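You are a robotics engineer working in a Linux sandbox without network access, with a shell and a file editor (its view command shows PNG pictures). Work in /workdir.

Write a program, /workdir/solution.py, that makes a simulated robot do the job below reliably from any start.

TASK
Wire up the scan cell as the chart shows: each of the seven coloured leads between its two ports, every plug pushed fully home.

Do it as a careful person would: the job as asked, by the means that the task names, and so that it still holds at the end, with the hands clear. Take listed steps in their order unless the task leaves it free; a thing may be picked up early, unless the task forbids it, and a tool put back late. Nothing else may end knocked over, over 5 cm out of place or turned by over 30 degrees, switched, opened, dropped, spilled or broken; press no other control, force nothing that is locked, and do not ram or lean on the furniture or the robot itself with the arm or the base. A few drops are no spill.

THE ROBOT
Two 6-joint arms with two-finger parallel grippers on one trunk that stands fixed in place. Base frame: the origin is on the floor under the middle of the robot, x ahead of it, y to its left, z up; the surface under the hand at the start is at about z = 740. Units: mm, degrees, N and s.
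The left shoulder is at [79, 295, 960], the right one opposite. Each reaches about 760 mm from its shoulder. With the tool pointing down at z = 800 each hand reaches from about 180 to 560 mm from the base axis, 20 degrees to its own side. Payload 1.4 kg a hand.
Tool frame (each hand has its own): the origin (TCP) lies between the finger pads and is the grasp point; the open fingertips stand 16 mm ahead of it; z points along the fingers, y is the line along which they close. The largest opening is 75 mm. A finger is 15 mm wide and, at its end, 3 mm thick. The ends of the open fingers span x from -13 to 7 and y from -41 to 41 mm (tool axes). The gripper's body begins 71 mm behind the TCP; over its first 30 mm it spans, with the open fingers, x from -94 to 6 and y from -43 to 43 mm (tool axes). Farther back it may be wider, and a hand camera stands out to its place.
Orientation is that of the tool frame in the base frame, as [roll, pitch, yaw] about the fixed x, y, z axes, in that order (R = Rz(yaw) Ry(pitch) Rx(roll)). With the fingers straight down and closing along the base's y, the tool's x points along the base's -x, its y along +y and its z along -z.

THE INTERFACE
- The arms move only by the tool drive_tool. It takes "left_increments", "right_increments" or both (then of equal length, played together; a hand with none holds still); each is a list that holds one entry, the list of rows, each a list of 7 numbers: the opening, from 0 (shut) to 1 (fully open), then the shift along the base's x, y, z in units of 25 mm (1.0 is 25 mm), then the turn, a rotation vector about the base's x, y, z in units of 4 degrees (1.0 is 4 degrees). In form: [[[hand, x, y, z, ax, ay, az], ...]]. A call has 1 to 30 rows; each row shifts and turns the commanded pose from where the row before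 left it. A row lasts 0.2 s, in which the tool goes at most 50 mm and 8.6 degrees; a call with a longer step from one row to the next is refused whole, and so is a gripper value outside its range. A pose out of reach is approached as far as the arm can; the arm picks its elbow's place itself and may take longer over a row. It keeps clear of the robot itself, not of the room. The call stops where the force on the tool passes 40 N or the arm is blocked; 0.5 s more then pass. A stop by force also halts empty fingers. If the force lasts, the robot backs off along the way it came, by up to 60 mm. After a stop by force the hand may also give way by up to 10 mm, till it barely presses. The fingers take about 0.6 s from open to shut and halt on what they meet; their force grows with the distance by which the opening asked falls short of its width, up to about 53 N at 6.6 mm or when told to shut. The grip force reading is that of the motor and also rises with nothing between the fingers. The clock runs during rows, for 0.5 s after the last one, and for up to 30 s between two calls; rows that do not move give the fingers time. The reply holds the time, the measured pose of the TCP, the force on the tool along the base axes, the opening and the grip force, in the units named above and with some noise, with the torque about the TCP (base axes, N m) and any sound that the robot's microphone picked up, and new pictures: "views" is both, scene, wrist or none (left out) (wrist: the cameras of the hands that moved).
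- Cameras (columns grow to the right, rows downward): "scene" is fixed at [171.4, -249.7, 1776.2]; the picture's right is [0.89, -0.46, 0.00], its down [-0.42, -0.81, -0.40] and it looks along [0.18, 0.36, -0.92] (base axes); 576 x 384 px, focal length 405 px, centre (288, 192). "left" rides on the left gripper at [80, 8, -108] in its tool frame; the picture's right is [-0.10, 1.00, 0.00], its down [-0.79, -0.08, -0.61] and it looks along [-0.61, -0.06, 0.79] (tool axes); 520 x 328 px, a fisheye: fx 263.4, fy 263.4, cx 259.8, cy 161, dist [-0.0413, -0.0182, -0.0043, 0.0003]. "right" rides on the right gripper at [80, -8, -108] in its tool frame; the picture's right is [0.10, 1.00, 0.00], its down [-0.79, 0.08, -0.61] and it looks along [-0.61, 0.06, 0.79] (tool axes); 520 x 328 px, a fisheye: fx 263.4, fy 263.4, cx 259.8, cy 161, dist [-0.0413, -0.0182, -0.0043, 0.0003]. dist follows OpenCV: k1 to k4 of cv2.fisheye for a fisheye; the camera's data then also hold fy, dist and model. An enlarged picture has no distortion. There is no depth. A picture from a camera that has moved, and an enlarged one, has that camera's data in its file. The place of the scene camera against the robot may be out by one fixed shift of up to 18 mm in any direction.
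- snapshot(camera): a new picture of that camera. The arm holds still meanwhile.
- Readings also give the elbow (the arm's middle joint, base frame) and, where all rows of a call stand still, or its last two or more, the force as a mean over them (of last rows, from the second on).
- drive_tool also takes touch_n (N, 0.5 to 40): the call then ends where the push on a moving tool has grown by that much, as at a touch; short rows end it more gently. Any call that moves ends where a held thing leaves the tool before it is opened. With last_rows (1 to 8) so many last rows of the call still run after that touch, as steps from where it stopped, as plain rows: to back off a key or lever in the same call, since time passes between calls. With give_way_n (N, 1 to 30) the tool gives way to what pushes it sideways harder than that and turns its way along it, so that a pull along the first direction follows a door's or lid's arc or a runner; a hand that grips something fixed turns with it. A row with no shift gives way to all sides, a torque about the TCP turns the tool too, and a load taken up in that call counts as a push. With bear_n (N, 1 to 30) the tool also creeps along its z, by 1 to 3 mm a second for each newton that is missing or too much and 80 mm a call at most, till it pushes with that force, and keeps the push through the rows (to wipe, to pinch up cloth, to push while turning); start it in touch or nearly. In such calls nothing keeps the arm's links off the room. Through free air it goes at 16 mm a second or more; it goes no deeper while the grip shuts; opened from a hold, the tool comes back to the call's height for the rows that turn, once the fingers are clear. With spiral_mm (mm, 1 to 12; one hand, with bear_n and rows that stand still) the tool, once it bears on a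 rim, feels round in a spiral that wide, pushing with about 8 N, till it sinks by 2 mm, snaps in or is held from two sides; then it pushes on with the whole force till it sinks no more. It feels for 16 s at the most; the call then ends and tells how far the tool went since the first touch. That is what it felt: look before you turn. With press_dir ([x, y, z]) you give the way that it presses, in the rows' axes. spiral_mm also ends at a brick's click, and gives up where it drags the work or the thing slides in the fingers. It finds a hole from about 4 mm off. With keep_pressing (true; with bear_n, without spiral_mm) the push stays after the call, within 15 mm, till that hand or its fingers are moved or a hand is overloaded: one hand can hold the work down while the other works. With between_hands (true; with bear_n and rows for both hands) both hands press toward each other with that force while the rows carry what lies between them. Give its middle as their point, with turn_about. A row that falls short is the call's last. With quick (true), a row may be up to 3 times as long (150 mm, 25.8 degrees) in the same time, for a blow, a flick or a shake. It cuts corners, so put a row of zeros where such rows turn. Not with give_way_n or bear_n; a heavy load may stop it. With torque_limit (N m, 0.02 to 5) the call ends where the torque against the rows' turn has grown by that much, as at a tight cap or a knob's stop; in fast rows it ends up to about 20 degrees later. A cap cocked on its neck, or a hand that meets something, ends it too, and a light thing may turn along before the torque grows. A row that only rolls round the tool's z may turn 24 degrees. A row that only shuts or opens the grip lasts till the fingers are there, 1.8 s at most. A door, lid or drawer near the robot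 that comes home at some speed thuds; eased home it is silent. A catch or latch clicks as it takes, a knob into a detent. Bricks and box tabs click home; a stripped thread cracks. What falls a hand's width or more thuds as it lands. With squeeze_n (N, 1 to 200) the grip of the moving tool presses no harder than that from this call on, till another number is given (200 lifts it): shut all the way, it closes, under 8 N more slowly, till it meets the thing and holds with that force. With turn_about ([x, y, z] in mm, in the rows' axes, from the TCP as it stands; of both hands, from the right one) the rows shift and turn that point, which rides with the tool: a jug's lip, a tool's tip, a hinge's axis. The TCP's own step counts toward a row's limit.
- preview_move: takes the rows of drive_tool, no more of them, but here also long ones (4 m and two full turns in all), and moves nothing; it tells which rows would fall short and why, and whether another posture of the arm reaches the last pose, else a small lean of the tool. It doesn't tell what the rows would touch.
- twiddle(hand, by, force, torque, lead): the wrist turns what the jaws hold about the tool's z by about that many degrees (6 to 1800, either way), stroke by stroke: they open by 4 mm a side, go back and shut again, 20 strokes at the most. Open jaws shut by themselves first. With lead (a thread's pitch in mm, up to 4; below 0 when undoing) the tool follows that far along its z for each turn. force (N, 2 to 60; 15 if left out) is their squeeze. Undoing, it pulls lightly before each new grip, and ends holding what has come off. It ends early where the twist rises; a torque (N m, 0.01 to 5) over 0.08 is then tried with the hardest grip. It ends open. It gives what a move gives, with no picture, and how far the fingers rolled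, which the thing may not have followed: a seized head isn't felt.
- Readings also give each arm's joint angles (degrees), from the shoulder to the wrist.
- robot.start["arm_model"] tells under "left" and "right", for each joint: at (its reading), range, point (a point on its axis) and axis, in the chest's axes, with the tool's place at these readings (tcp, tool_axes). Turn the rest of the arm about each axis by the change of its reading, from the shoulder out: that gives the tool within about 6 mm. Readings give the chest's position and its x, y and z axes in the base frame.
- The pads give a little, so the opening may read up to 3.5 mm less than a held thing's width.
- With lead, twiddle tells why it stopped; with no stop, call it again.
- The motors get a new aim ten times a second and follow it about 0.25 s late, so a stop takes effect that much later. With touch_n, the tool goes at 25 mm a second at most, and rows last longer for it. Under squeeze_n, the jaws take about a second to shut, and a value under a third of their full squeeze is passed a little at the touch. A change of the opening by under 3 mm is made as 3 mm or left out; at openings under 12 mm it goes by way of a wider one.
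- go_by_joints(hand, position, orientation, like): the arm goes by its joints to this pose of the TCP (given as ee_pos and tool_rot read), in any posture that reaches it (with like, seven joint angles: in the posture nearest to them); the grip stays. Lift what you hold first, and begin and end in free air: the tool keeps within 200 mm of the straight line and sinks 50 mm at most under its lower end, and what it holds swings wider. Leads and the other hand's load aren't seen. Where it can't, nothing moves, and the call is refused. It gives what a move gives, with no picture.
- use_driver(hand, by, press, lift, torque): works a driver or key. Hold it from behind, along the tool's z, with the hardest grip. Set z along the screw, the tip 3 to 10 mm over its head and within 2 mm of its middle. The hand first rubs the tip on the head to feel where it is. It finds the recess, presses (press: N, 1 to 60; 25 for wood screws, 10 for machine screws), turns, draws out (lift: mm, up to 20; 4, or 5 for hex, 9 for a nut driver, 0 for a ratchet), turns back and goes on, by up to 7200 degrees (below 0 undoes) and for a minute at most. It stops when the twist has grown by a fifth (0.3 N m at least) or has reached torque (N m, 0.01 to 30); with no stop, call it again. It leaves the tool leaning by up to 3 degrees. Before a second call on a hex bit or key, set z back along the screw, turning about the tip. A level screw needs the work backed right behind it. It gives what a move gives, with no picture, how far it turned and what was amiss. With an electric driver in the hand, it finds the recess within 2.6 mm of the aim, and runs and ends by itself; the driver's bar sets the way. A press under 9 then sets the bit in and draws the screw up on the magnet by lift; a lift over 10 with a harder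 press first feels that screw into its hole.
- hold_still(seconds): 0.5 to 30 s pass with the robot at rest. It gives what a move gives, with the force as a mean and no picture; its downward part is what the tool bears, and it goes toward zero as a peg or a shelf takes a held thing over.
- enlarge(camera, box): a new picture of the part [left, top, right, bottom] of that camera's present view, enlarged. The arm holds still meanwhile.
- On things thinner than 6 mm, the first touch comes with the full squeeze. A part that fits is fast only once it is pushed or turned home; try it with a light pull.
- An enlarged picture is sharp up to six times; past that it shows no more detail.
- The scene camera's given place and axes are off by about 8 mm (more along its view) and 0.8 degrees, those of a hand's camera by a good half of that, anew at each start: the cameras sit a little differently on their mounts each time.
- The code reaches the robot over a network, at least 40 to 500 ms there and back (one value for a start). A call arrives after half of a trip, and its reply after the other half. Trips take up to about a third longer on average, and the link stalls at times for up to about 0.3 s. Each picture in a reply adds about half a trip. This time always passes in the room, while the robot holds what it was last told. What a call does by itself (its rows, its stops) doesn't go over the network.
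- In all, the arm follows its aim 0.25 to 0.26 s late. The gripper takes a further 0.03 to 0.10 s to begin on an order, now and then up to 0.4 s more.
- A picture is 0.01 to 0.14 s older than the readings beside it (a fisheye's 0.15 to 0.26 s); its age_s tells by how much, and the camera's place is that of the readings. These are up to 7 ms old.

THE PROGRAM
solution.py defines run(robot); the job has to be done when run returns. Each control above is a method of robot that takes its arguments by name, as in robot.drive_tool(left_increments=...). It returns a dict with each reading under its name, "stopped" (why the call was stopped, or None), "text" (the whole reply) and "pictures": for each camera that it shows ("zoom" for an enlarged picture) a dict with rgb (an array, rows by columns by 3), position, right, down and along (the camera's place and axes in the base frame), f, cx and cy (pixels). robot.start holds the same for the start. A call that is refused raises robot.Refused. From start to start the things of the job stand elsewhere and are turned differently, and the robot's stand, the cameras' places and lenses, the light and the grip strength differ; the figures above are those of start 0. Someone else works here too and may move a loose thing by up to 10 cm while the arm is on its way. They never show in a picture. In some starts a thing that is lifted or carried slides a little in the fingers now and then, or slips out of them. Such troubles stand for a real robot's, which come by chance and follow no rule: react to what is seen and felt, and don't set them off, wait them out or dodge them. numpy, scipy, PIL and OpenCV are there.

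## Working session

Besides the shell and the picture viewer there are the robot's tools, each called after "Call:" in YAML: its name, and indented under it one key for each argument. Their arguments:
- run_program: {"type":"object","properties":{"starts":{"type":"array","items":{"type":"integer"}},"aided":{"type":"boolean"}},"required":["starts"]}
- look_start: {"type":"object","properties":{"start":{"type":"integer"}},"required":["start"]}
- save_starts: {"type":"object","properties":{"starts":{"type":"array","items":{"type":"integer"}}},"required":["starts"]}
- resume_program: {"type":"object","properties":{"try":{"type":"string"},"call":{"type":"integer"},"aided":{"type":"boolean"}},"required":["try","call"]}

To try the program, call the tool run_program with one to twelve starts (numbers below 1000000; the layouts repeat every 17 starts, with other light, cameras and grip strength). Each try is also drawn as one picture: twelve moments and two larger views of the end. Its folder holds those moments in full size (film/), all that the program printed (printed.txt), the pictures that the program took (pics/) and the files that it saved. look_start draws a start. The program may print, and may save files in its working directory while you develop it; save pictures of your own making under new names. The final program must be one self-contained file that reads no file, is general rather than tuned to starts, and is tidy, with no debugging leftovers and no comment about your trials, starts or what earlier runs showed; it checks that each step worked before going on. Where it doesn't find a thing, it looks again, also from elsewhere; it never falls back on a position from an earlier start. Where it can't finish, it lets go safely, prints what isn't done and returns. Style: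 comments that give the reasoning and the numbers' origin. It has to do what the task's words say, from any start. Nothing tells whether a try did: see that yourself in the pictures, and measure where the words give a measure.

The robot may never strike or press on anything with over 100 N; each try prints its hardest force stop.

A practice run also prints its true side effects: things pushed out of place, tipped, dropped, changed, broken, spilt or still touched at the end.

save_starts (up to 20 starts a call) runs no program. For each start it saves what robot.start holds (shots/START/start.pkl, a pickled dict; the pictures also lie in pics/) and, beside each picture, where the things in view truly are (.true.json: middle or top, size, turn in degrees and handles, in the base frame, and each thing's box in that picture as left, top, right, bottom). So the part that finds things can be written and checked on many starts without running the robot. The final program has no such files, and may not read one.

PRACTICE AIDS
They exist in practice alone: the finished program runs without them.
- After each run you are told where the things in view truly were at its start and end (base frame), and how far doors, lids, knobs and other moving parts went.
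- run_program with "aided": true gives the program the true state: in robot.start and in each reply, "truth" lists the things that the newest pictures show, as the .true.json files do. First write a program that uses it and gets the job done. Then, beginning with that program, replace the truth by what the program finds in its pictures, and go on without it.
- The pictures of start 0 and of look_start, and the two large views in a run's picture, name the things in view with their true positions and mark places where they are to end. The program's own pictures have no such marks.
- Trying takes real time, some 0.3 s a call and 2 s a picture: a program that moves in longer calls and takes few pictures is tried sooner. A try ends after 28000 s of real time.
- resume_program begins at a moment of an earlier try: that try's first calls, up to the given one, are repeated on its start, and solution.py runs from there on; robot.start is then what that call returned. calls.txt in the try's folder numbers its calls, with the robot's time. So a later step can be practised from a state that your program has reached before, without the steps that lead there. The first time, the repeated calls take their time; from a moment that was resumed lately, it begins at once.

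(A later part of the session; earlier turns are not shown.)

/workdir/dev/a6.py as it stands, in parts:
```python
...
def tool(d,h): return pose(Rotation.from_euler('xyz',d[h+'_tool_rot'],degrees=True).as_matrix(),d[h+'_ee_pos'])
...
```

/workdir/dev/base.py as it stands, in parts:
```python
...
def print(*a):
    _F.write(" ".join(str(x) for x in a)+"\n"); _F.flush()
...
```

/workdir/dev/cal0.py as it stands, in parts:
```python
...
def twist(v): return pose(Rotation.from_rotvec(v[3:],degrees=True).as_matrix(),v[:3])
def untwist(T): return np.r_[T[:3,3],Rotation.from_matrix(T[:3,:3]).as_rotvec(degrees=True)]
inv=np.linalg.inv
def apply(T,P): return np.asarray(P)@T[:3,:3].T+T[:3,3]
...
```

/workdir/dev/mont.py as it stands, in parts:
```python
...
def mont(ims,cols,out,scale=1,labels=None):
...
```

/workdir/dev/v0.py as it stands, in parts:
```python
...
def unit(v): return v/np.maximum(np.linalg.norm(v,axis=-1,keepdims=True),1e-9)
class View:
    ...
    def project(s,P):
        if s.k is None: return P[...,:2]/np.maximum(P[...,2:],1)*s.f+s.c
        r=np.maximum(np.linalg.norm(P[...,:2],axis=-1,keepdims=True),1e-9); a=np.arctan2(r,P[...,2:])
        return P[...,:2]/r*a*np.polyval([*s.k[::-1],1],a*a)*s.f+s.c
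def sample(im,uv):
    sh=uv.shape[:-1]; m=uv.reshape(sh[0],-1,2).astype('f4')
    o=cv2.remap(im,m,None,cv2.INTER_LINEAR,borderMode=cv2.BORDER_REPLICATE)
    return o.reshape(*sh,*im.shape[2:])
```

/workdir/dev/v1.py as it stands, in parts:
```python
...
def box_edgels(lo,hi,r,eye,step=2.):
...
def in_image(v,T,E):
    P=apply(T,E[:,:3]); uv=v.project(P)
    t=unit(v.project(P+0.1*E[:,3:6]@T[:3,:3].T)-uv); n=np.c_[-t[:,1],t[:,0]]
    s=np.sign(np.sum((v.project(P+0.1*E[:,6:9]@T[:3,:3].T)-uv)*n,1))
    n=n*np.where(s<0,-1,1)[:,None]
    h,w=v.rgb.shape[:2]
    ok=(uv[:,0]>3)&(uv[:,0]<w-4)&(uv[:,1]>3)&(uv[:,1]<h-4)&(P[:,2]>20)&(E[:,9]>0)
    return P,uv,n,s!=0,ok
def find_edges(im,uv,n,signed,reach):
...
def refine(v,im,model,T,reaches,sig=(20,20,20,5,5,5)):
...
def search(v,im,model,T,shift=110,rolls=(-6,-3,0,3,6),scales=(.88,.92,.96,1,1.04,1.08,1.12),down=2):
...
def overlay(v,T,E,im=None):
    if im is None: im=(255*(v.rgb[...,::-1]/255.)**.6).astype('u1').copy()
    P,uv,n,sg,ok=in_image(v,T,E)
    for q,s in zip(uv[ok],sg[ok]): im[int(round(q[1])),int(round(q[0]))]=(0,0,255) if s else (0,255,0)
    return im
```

View /workdir/tmp/a.png

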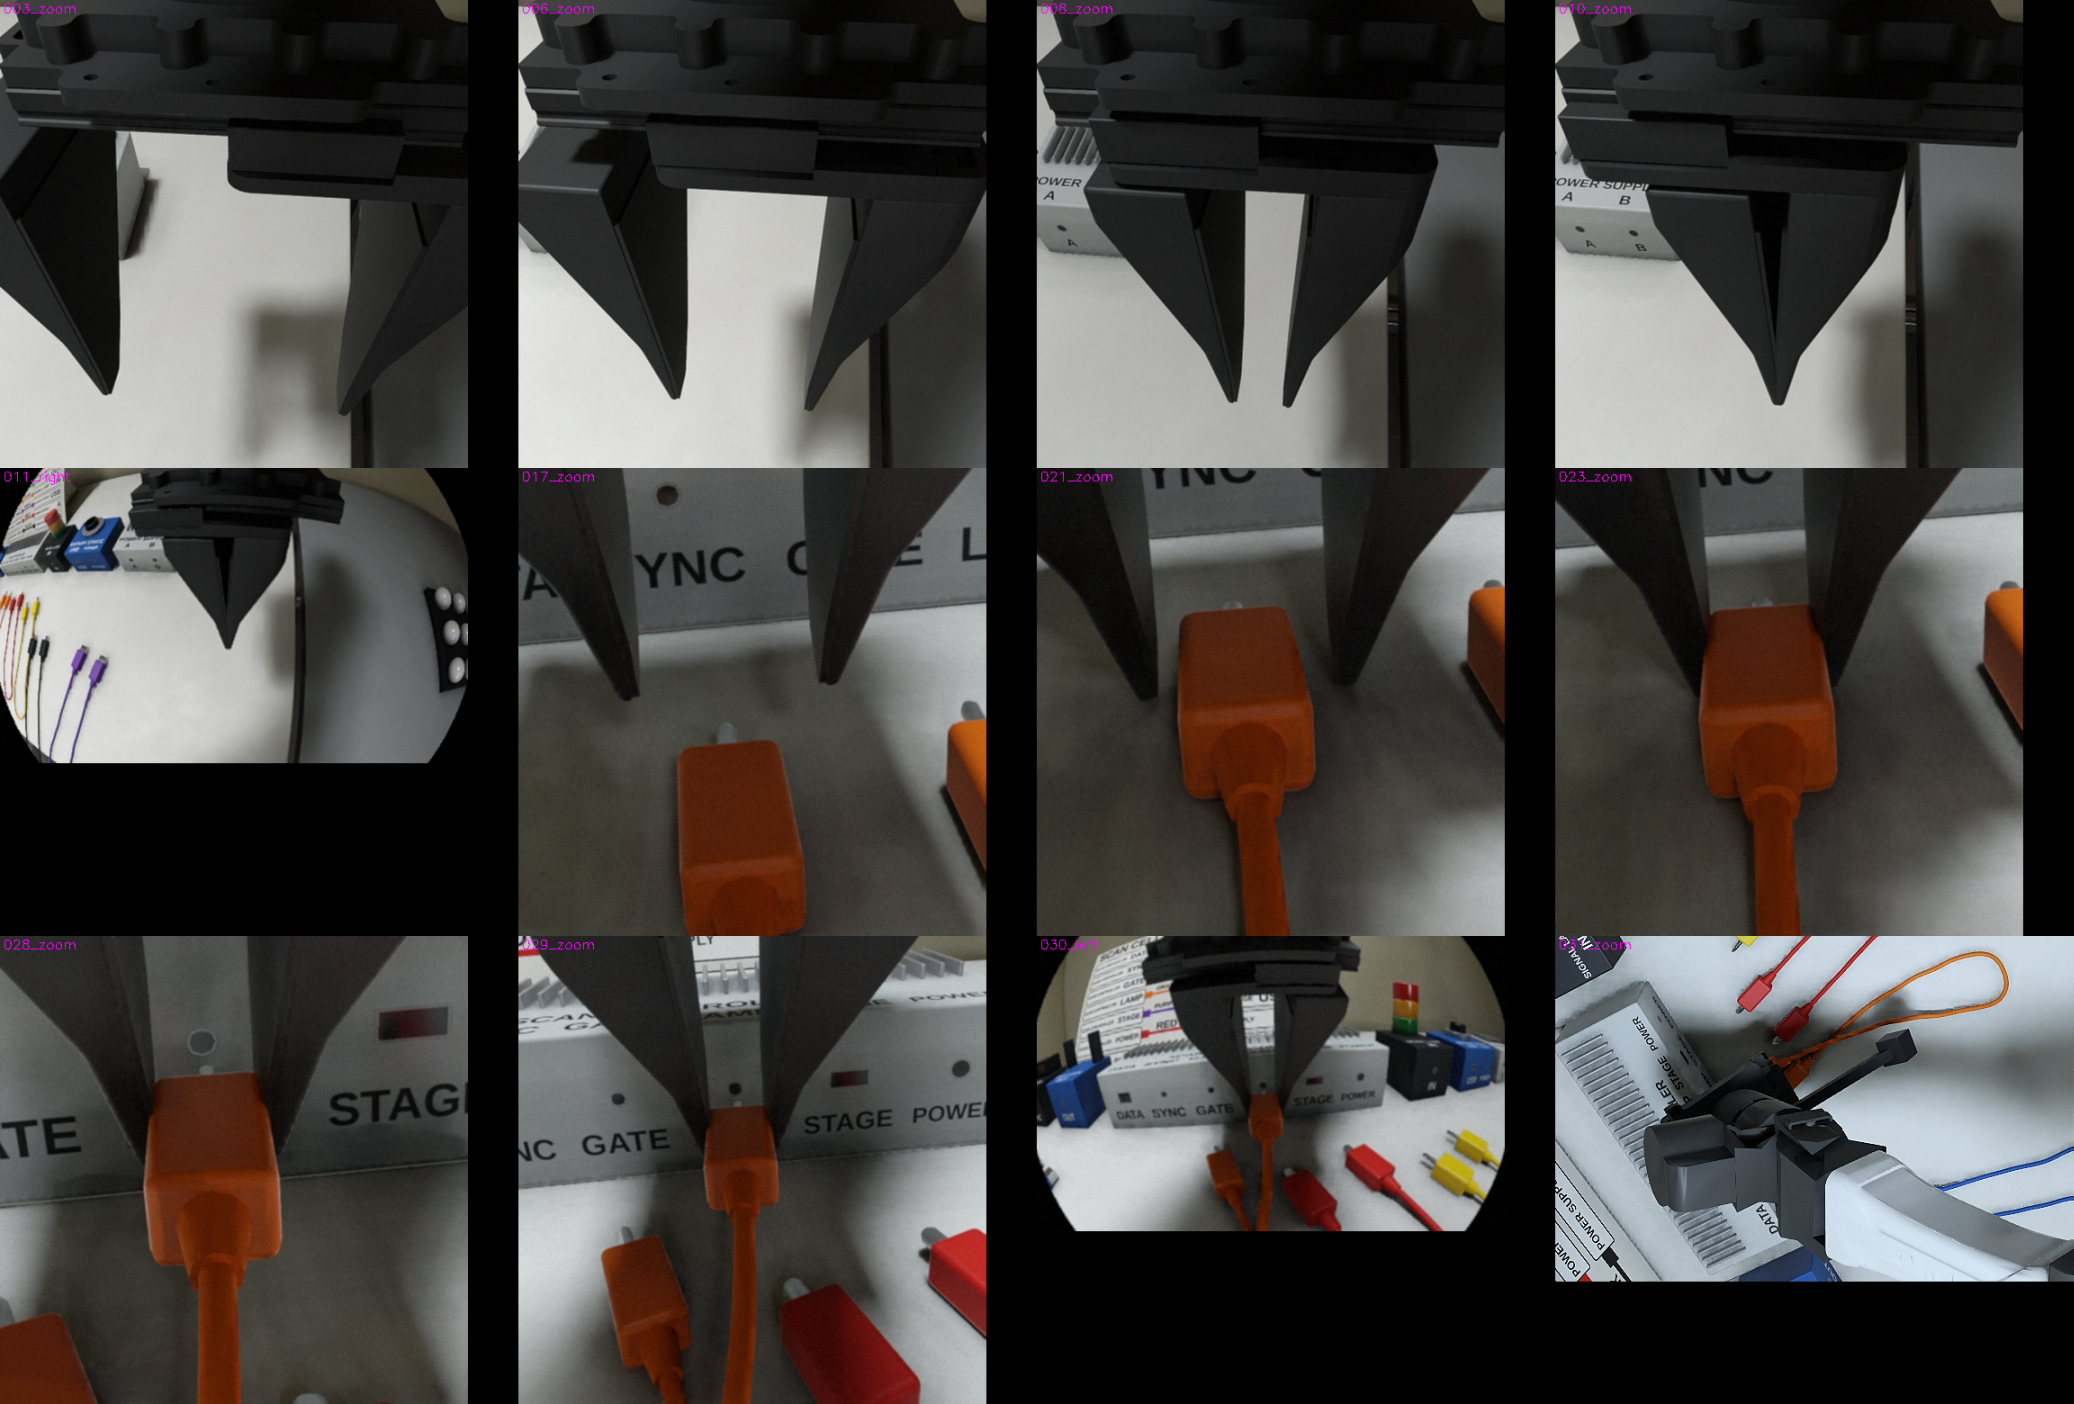

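```bash
cd /workdir/dev; cat > v2.py <<'EOF'
from v1 import *
np.set_printoptions(suppress=True,linewidth=200)
PP=dict(L=28,W=16,H=13,r=1.8,b0=4.6,b1=3.2,bl=12)
def plug(p,eye):
    E=[]
    for P,T,N,sil,vis,ax,o in box_edgels([-p['L']/2,-p['W']/2,-p['H']/2],[p['L']/2,p['W']/2,p['H']/2],p['r'],eye,(24,12,10)):
        # hidden by or seen against the boot
        d=unit(P-eye); n=unit(np.cross(d,[1,0,0])); dist=np.abs(np.sum(P*n,1))
        s=-np.sum(P[:,1:]*d[:,1:],1)/np.sum(d[:,1:]**2,1); x=P[:,0]+s*d[:,0]
        E.append(np.c_[P,T,N,sil*~((dist<5.5)&(x<-12)),np.zeros(len(P))])
    x=np.linspace(.1,.9,8)[:,None]; n=unit(np.cross([1,0,0],eye))
    for s in (-1,1):
        P=np.array([-1,0,0])*(p['L']/2+x*p['bl'])+s*n*(p['b0']+x*(p['b1']-p['b0']))
        d=unit(P-eye); Q=P+d*((-14-P[:,:1])/d[:,:1])
        E.append(np.c_[P,np.tile(unit(P[1]-P[0]),(8,1)),np.tile(s*n,(8,1)),~((abs(Q[:,1])<9)&(abs(Q[:,2])<7.5)),np.ones(8)])
    return np.vstack(E)
COL=dict(blue=(25,70,170),green=(20,110,30),red=(190,25,25),purple=(100,40,170),orange=(230,100,15),yellow=(220,190,20))
def chroma(v,c):
    a=np.sqrt(COL[c]); a=unit(a-a.mean())
    return cv2.GaussianBlur(-(np.sqrt(v.rgb.astype('f4')+4)/4)@a.astype('f4'),(0,0),1)
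EOF
cat > a7.py <<'EOF'
from v2 import *
L=[d for d in pickle.load(open('/workdir/runs/004_start0/log.pkl','rb')) if 'zoom' in d['pictures']]
TR=dict(blue=(461,301,-12),green=(500,406,-20),red=(482,20,20),purple=(394,-247,-12))
V=[];IM=[];Ts=[];tags=[]
for d in L:
    if d['tag'] not in TR: continue
    v=View(d['pictures']['zoom']); im=chroma(v,d['tag']); x,y,a=TR[d['tag']]
    T0=inv(v.T)@twist(np.r_[x+5,y,750,0,0,a]); m=lambda e:plug(PP,e)
    c=search(v,im,m,T0,shift=120,down=4)
    T,q=max((refine(v,im,m,T,(12,8,6,4,3,3)) for s,T in c[:3]),key=lambda r:r[1])
    V.append(v);IM.append(im);Ts.append(T);tags.append(d['tag'])
p=dict(PP); keys=[k for k in p if k not in('W','bl')]
for reach in (8,6,4,4,3,3,2,2):
    nk=len(keys); Js=[];offs=[];ws=[]
    for i,(v,im) in enumerate(zip(V,IM)):
        T=Ts[i]; eye=inv(T)[:3,3]; E=plug(p,eye); P,uv,n,sg,ok=in_image(v,T,E); uv,n,sg=uv[ok],n[ok],sg[ok]
        off,w=find_edges(im,uv,n,sg,reach); J=np.zeros((len(uv),nk+6*len(V)))
        for j,k in enumerate(keys):
            J[:,j]=np.sum((v.project(apply(T,plug({**p,k:p[k]+.01},eye)[ok,:3]))-uv)*n,1)*100
        for j,e in enumerate(np.eye(6)):
            J[:,nk+6*i+j]=np.sum((v.project(apply(T@twist(.01*e),E[ok,:3]))-uv)*n,1)*100
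        Js.append(J);offs.append(off);ws.append(w*E[ok,9])
    J=np.vstack(Js);off=np.concatenate(offs);w=np.concatenate(ws);d=np.zeros(J.shape[1])
    for it in range(5):
        r=off-J@d; ww=w/(1+(r/(0.4*reach))**2)**2
        d=np.linalg.solve(J.T*ww@J+0.1*np.eye(len(d)),J.T*ww@off)
    for j,k in enumerate(keys): p[k]+=d[j]
    for i in range(len(V)): Ts[i]=Ts[i]@twist(d[nk+6*i:nk+6*i+6])
print(np.sqrt(np.sum(ww*r*r)/ww.sum()),np.sum(w*(abs(r)<1))/w.sum(),{k:round(float(p[k]),2) for k in keys})
ims=[]
for v,T,t in zip(V,Ts,tags):
    print(t,np.round(untwist(v.T@T),1),v.rgb[tuple(np.round(v.project(apply(T,[0,0,6.5]))[::-1]).astype(int))])
    e=inv(T)[:3,3]; n=unit(np.cross([1,0,0],e)); flat=t in('blue','purple')
    Y,X=np.mgrid[-12:12:.1,-30:32:.1]
    P=X[...,None]*[1,0,0]+Y[...,None]*([0,1,0] if flat else n)+np.array([0,0,dict(blue=4,purple=2.25).get(t,0)])
    im=sample(overlay(v,T,plug(p,e)),v.project(apply(T,P))); im[::4,::50]=(0,255,255); im[20::50,::4]=(0,255,255); ims.append(im)
mont(ims,3,'/workdir/tmp/a.png',1)
EOF
python3 a7.py
```

```text
0.24345331329051983 0.9546879338751897 {'L': 29.75, 'H': 12.84, 'r': 1.78, 'b0': 4.69, 'b1': 2.85}
blue [464.3 306.  749.3   0.5  -3.  -11.9] [10 23 59]
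blue [461.3 304.5 748.8   1.5  -2.5 -11.5] [12 24 56]
blue [464.  301.5 746.8   2.9  -1.2 -12.5] [ 6 20 55]
green [503.  413.  748.6   0.6  -2.1 -19.4] [10 31 11]
green [500.6 412.1 749.8   2.3  -2.2 -19. ] [11 39 13]
green [504.3 408.1 747.9   2.6  -0.8 -20.2] [ 5 34  8]
red [478.8  29.5 746.9   6.2   0.9  18.6] [53  9  7]
red [478.   29.8 747.7   4.9   0.9  20. ] [55  9  7]
red [494.2  37.1 757.7   6.5  -1.3  18.1] [118  23  20]
purple [ 399.6 -241.2  745.1    1.9   -0.7  -12.9] [30 14 44]
purple [ 396.4 -242.3  745.1    1.4   -1.4  -12.5] [19 10 22]
purple [ 400.3 -246.6  742.1    3.5   -0.2  -14.2] [121  79 173]
```

View /workdir/tmp/a.png

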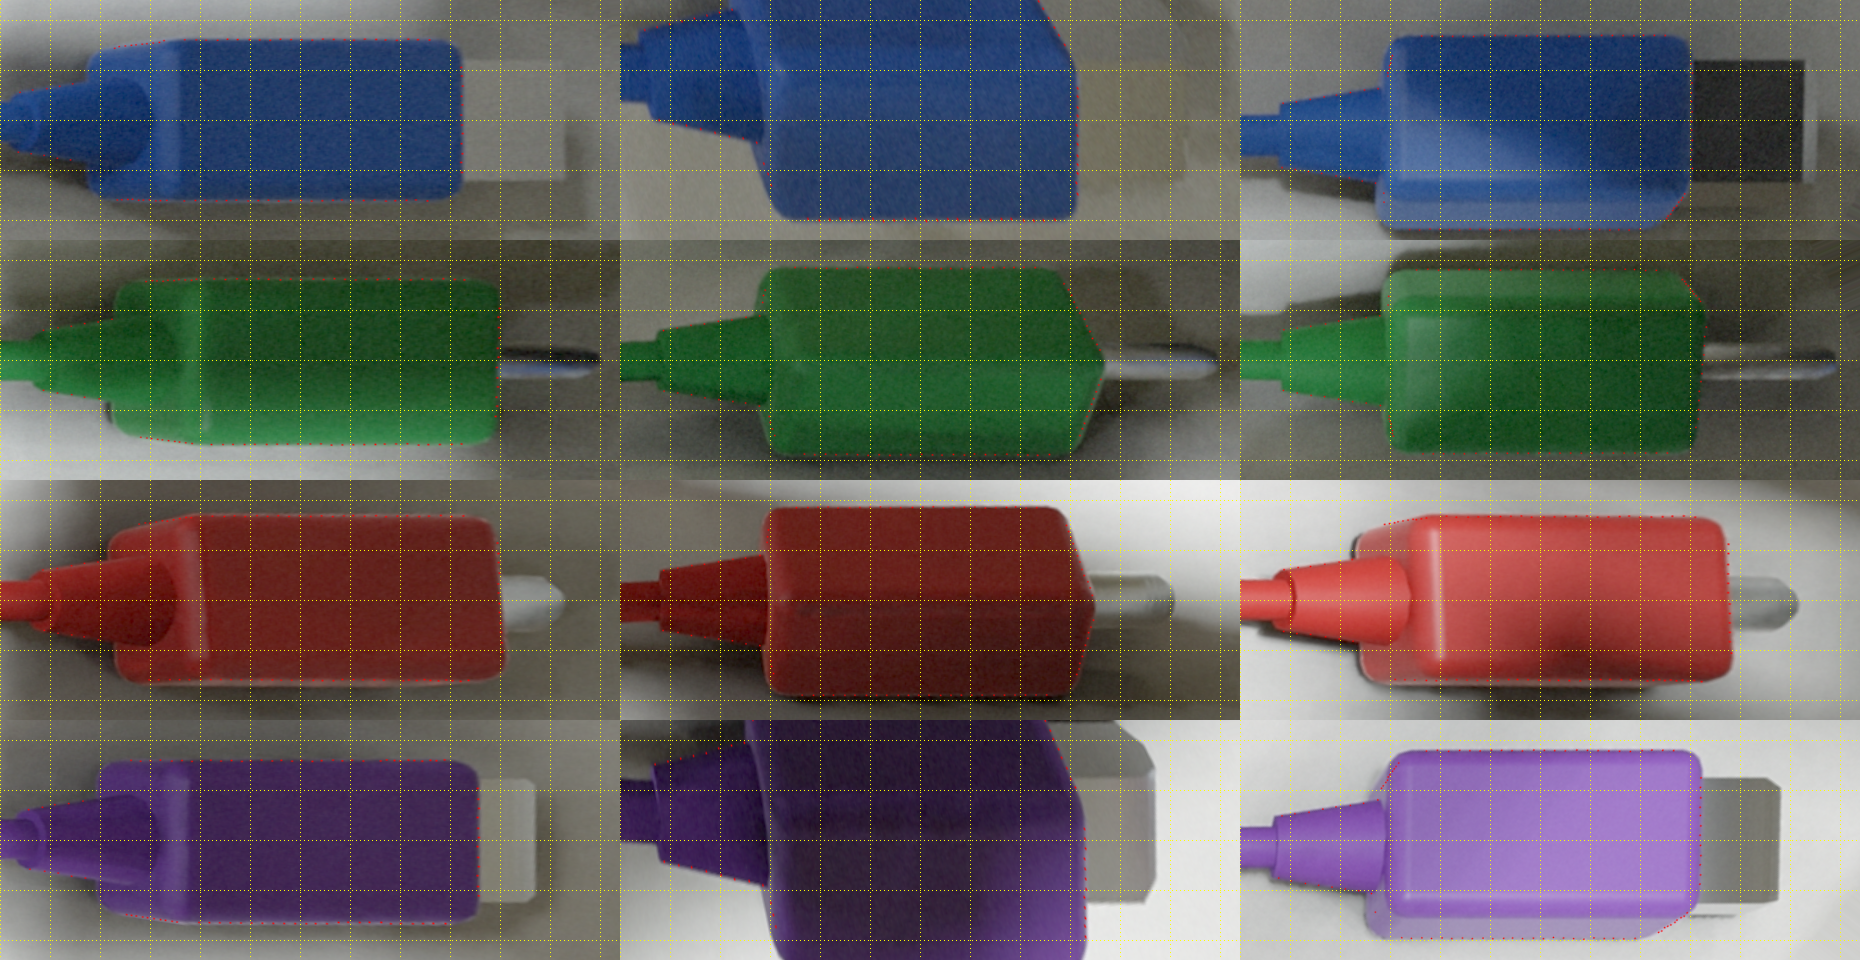

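```bash
cd /workdir/dev
cat > a8.py <<'EOF'
from v2 import *
from a6 import tool
L=pickle.load(open('/workdir/runs/005_start0/log.pkl','rb'))
M=inv(tool(L[0],'right'))@View(L[0]['pictures']['right']).T
V=[View(d['pictures']['zoom']) for d in L if d['tag']=='fingers']; O=[75,41,15,0]
def ray(v,uv): return np.c_[(np.atleast_2d(uv)-v.c)/v.f,np.ones(len(np.atleast_2d(uv)))]@M[:3,:3].T
def px(k,x,y): return 519-np.array([x-518.4*k,y])/.9+0.5
A=[];b=[]
for k,s,x,y in [(0,1,109,394),(1,1,677,398),(2,1,1235,402),(0,-1,344,414),(1,-1,808,410),(2,-1,1287,406)]:
    d=unit(ray(V[k],px(k,x,y))[0]); Q=np.eye(3)-np.outer(d,d); A.append(Q); b.append(Q@[0,s*(O[k]/2+1.2),16])
c=np.linalg.lstsq(np.vstack(A),np.concatenate(b))[0]; print(c,M[:3,3],np.round(np.vstack(A)@c-np.concatenate(b),2), M[:3,:3].T@(c-M[:3,3]))
def tri(obs):
    A=[];b=[]
    for k,s,x,y in obs:
        d=unit(ray(V[k],px(k,x,y))[0])*[1,s,1]; Q=np.eye(3)-np.outer(d,d); A.append(Q); b.append(Q@(c*[1,s,1]-[0,O[k]/2,0]))
    p=np.linalg.lstsq(np.vstack(A),np.concatenate(b))[0]; print(np.round(p,1),np.round(np.std(np.vstack(A)@p-np.concatenate(b)),2))
tri([(0,1,70,341),(1,1,646,348),(2,1,1209,353),(3,1,1754,355),(0,-1,385,363),(1,-1,840,361),(2,-1,1311,358),(3,-1,1800,356)])
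tri([(2,1,1084,190),(3,1,1646,190)]); tri([(1,1,523,231),(2,1,1099,236),(3,1,1654,238),(1,-1,952,257),(2,-1,1416,246),(3,-1,1891,238)])
ims=[]
for k,s in((0,1),(1,1),(0,-1)):
    Z,X=np.mgrid[-70:20:.15,20:-70:-.15]
    P=(np.stack([X,X*0+s*O[k]/2,Z],-1)-c)@M[:3,:3]
    im=(255*(sample(V[k].rgb,V[k].project(P))/255.)**.45).astype('u1')
    im[(np.abs((X+5)%10-5)<.08)|(np.abs((Z+5)%10-5)<.08)]=(0,255,255); ims.append(im)
mont(ims,3,'/workdir/tmp/a.png',.8)
EOF
python3 a8.py
```

```text
[  72.08168766  -10.27539703 -108.25192363] [  79.67709412   -7.56412223 -108.90897451] [-0.1  -0.11 -0.02 -0.11  0.11 -0.09  0.06 -0.13  0.05  0.04 -0.24 -0.03  0.15  0.25  0.11 -0.03  0.12 -0.02] [-3.42048063  5.37828025  4.98471062]
[ -0.3   6.7 -10.8] 0.37
[  9.9  19.6 -67. ] 0.11
[  2.9  23.5 -52.7] 0.75
```

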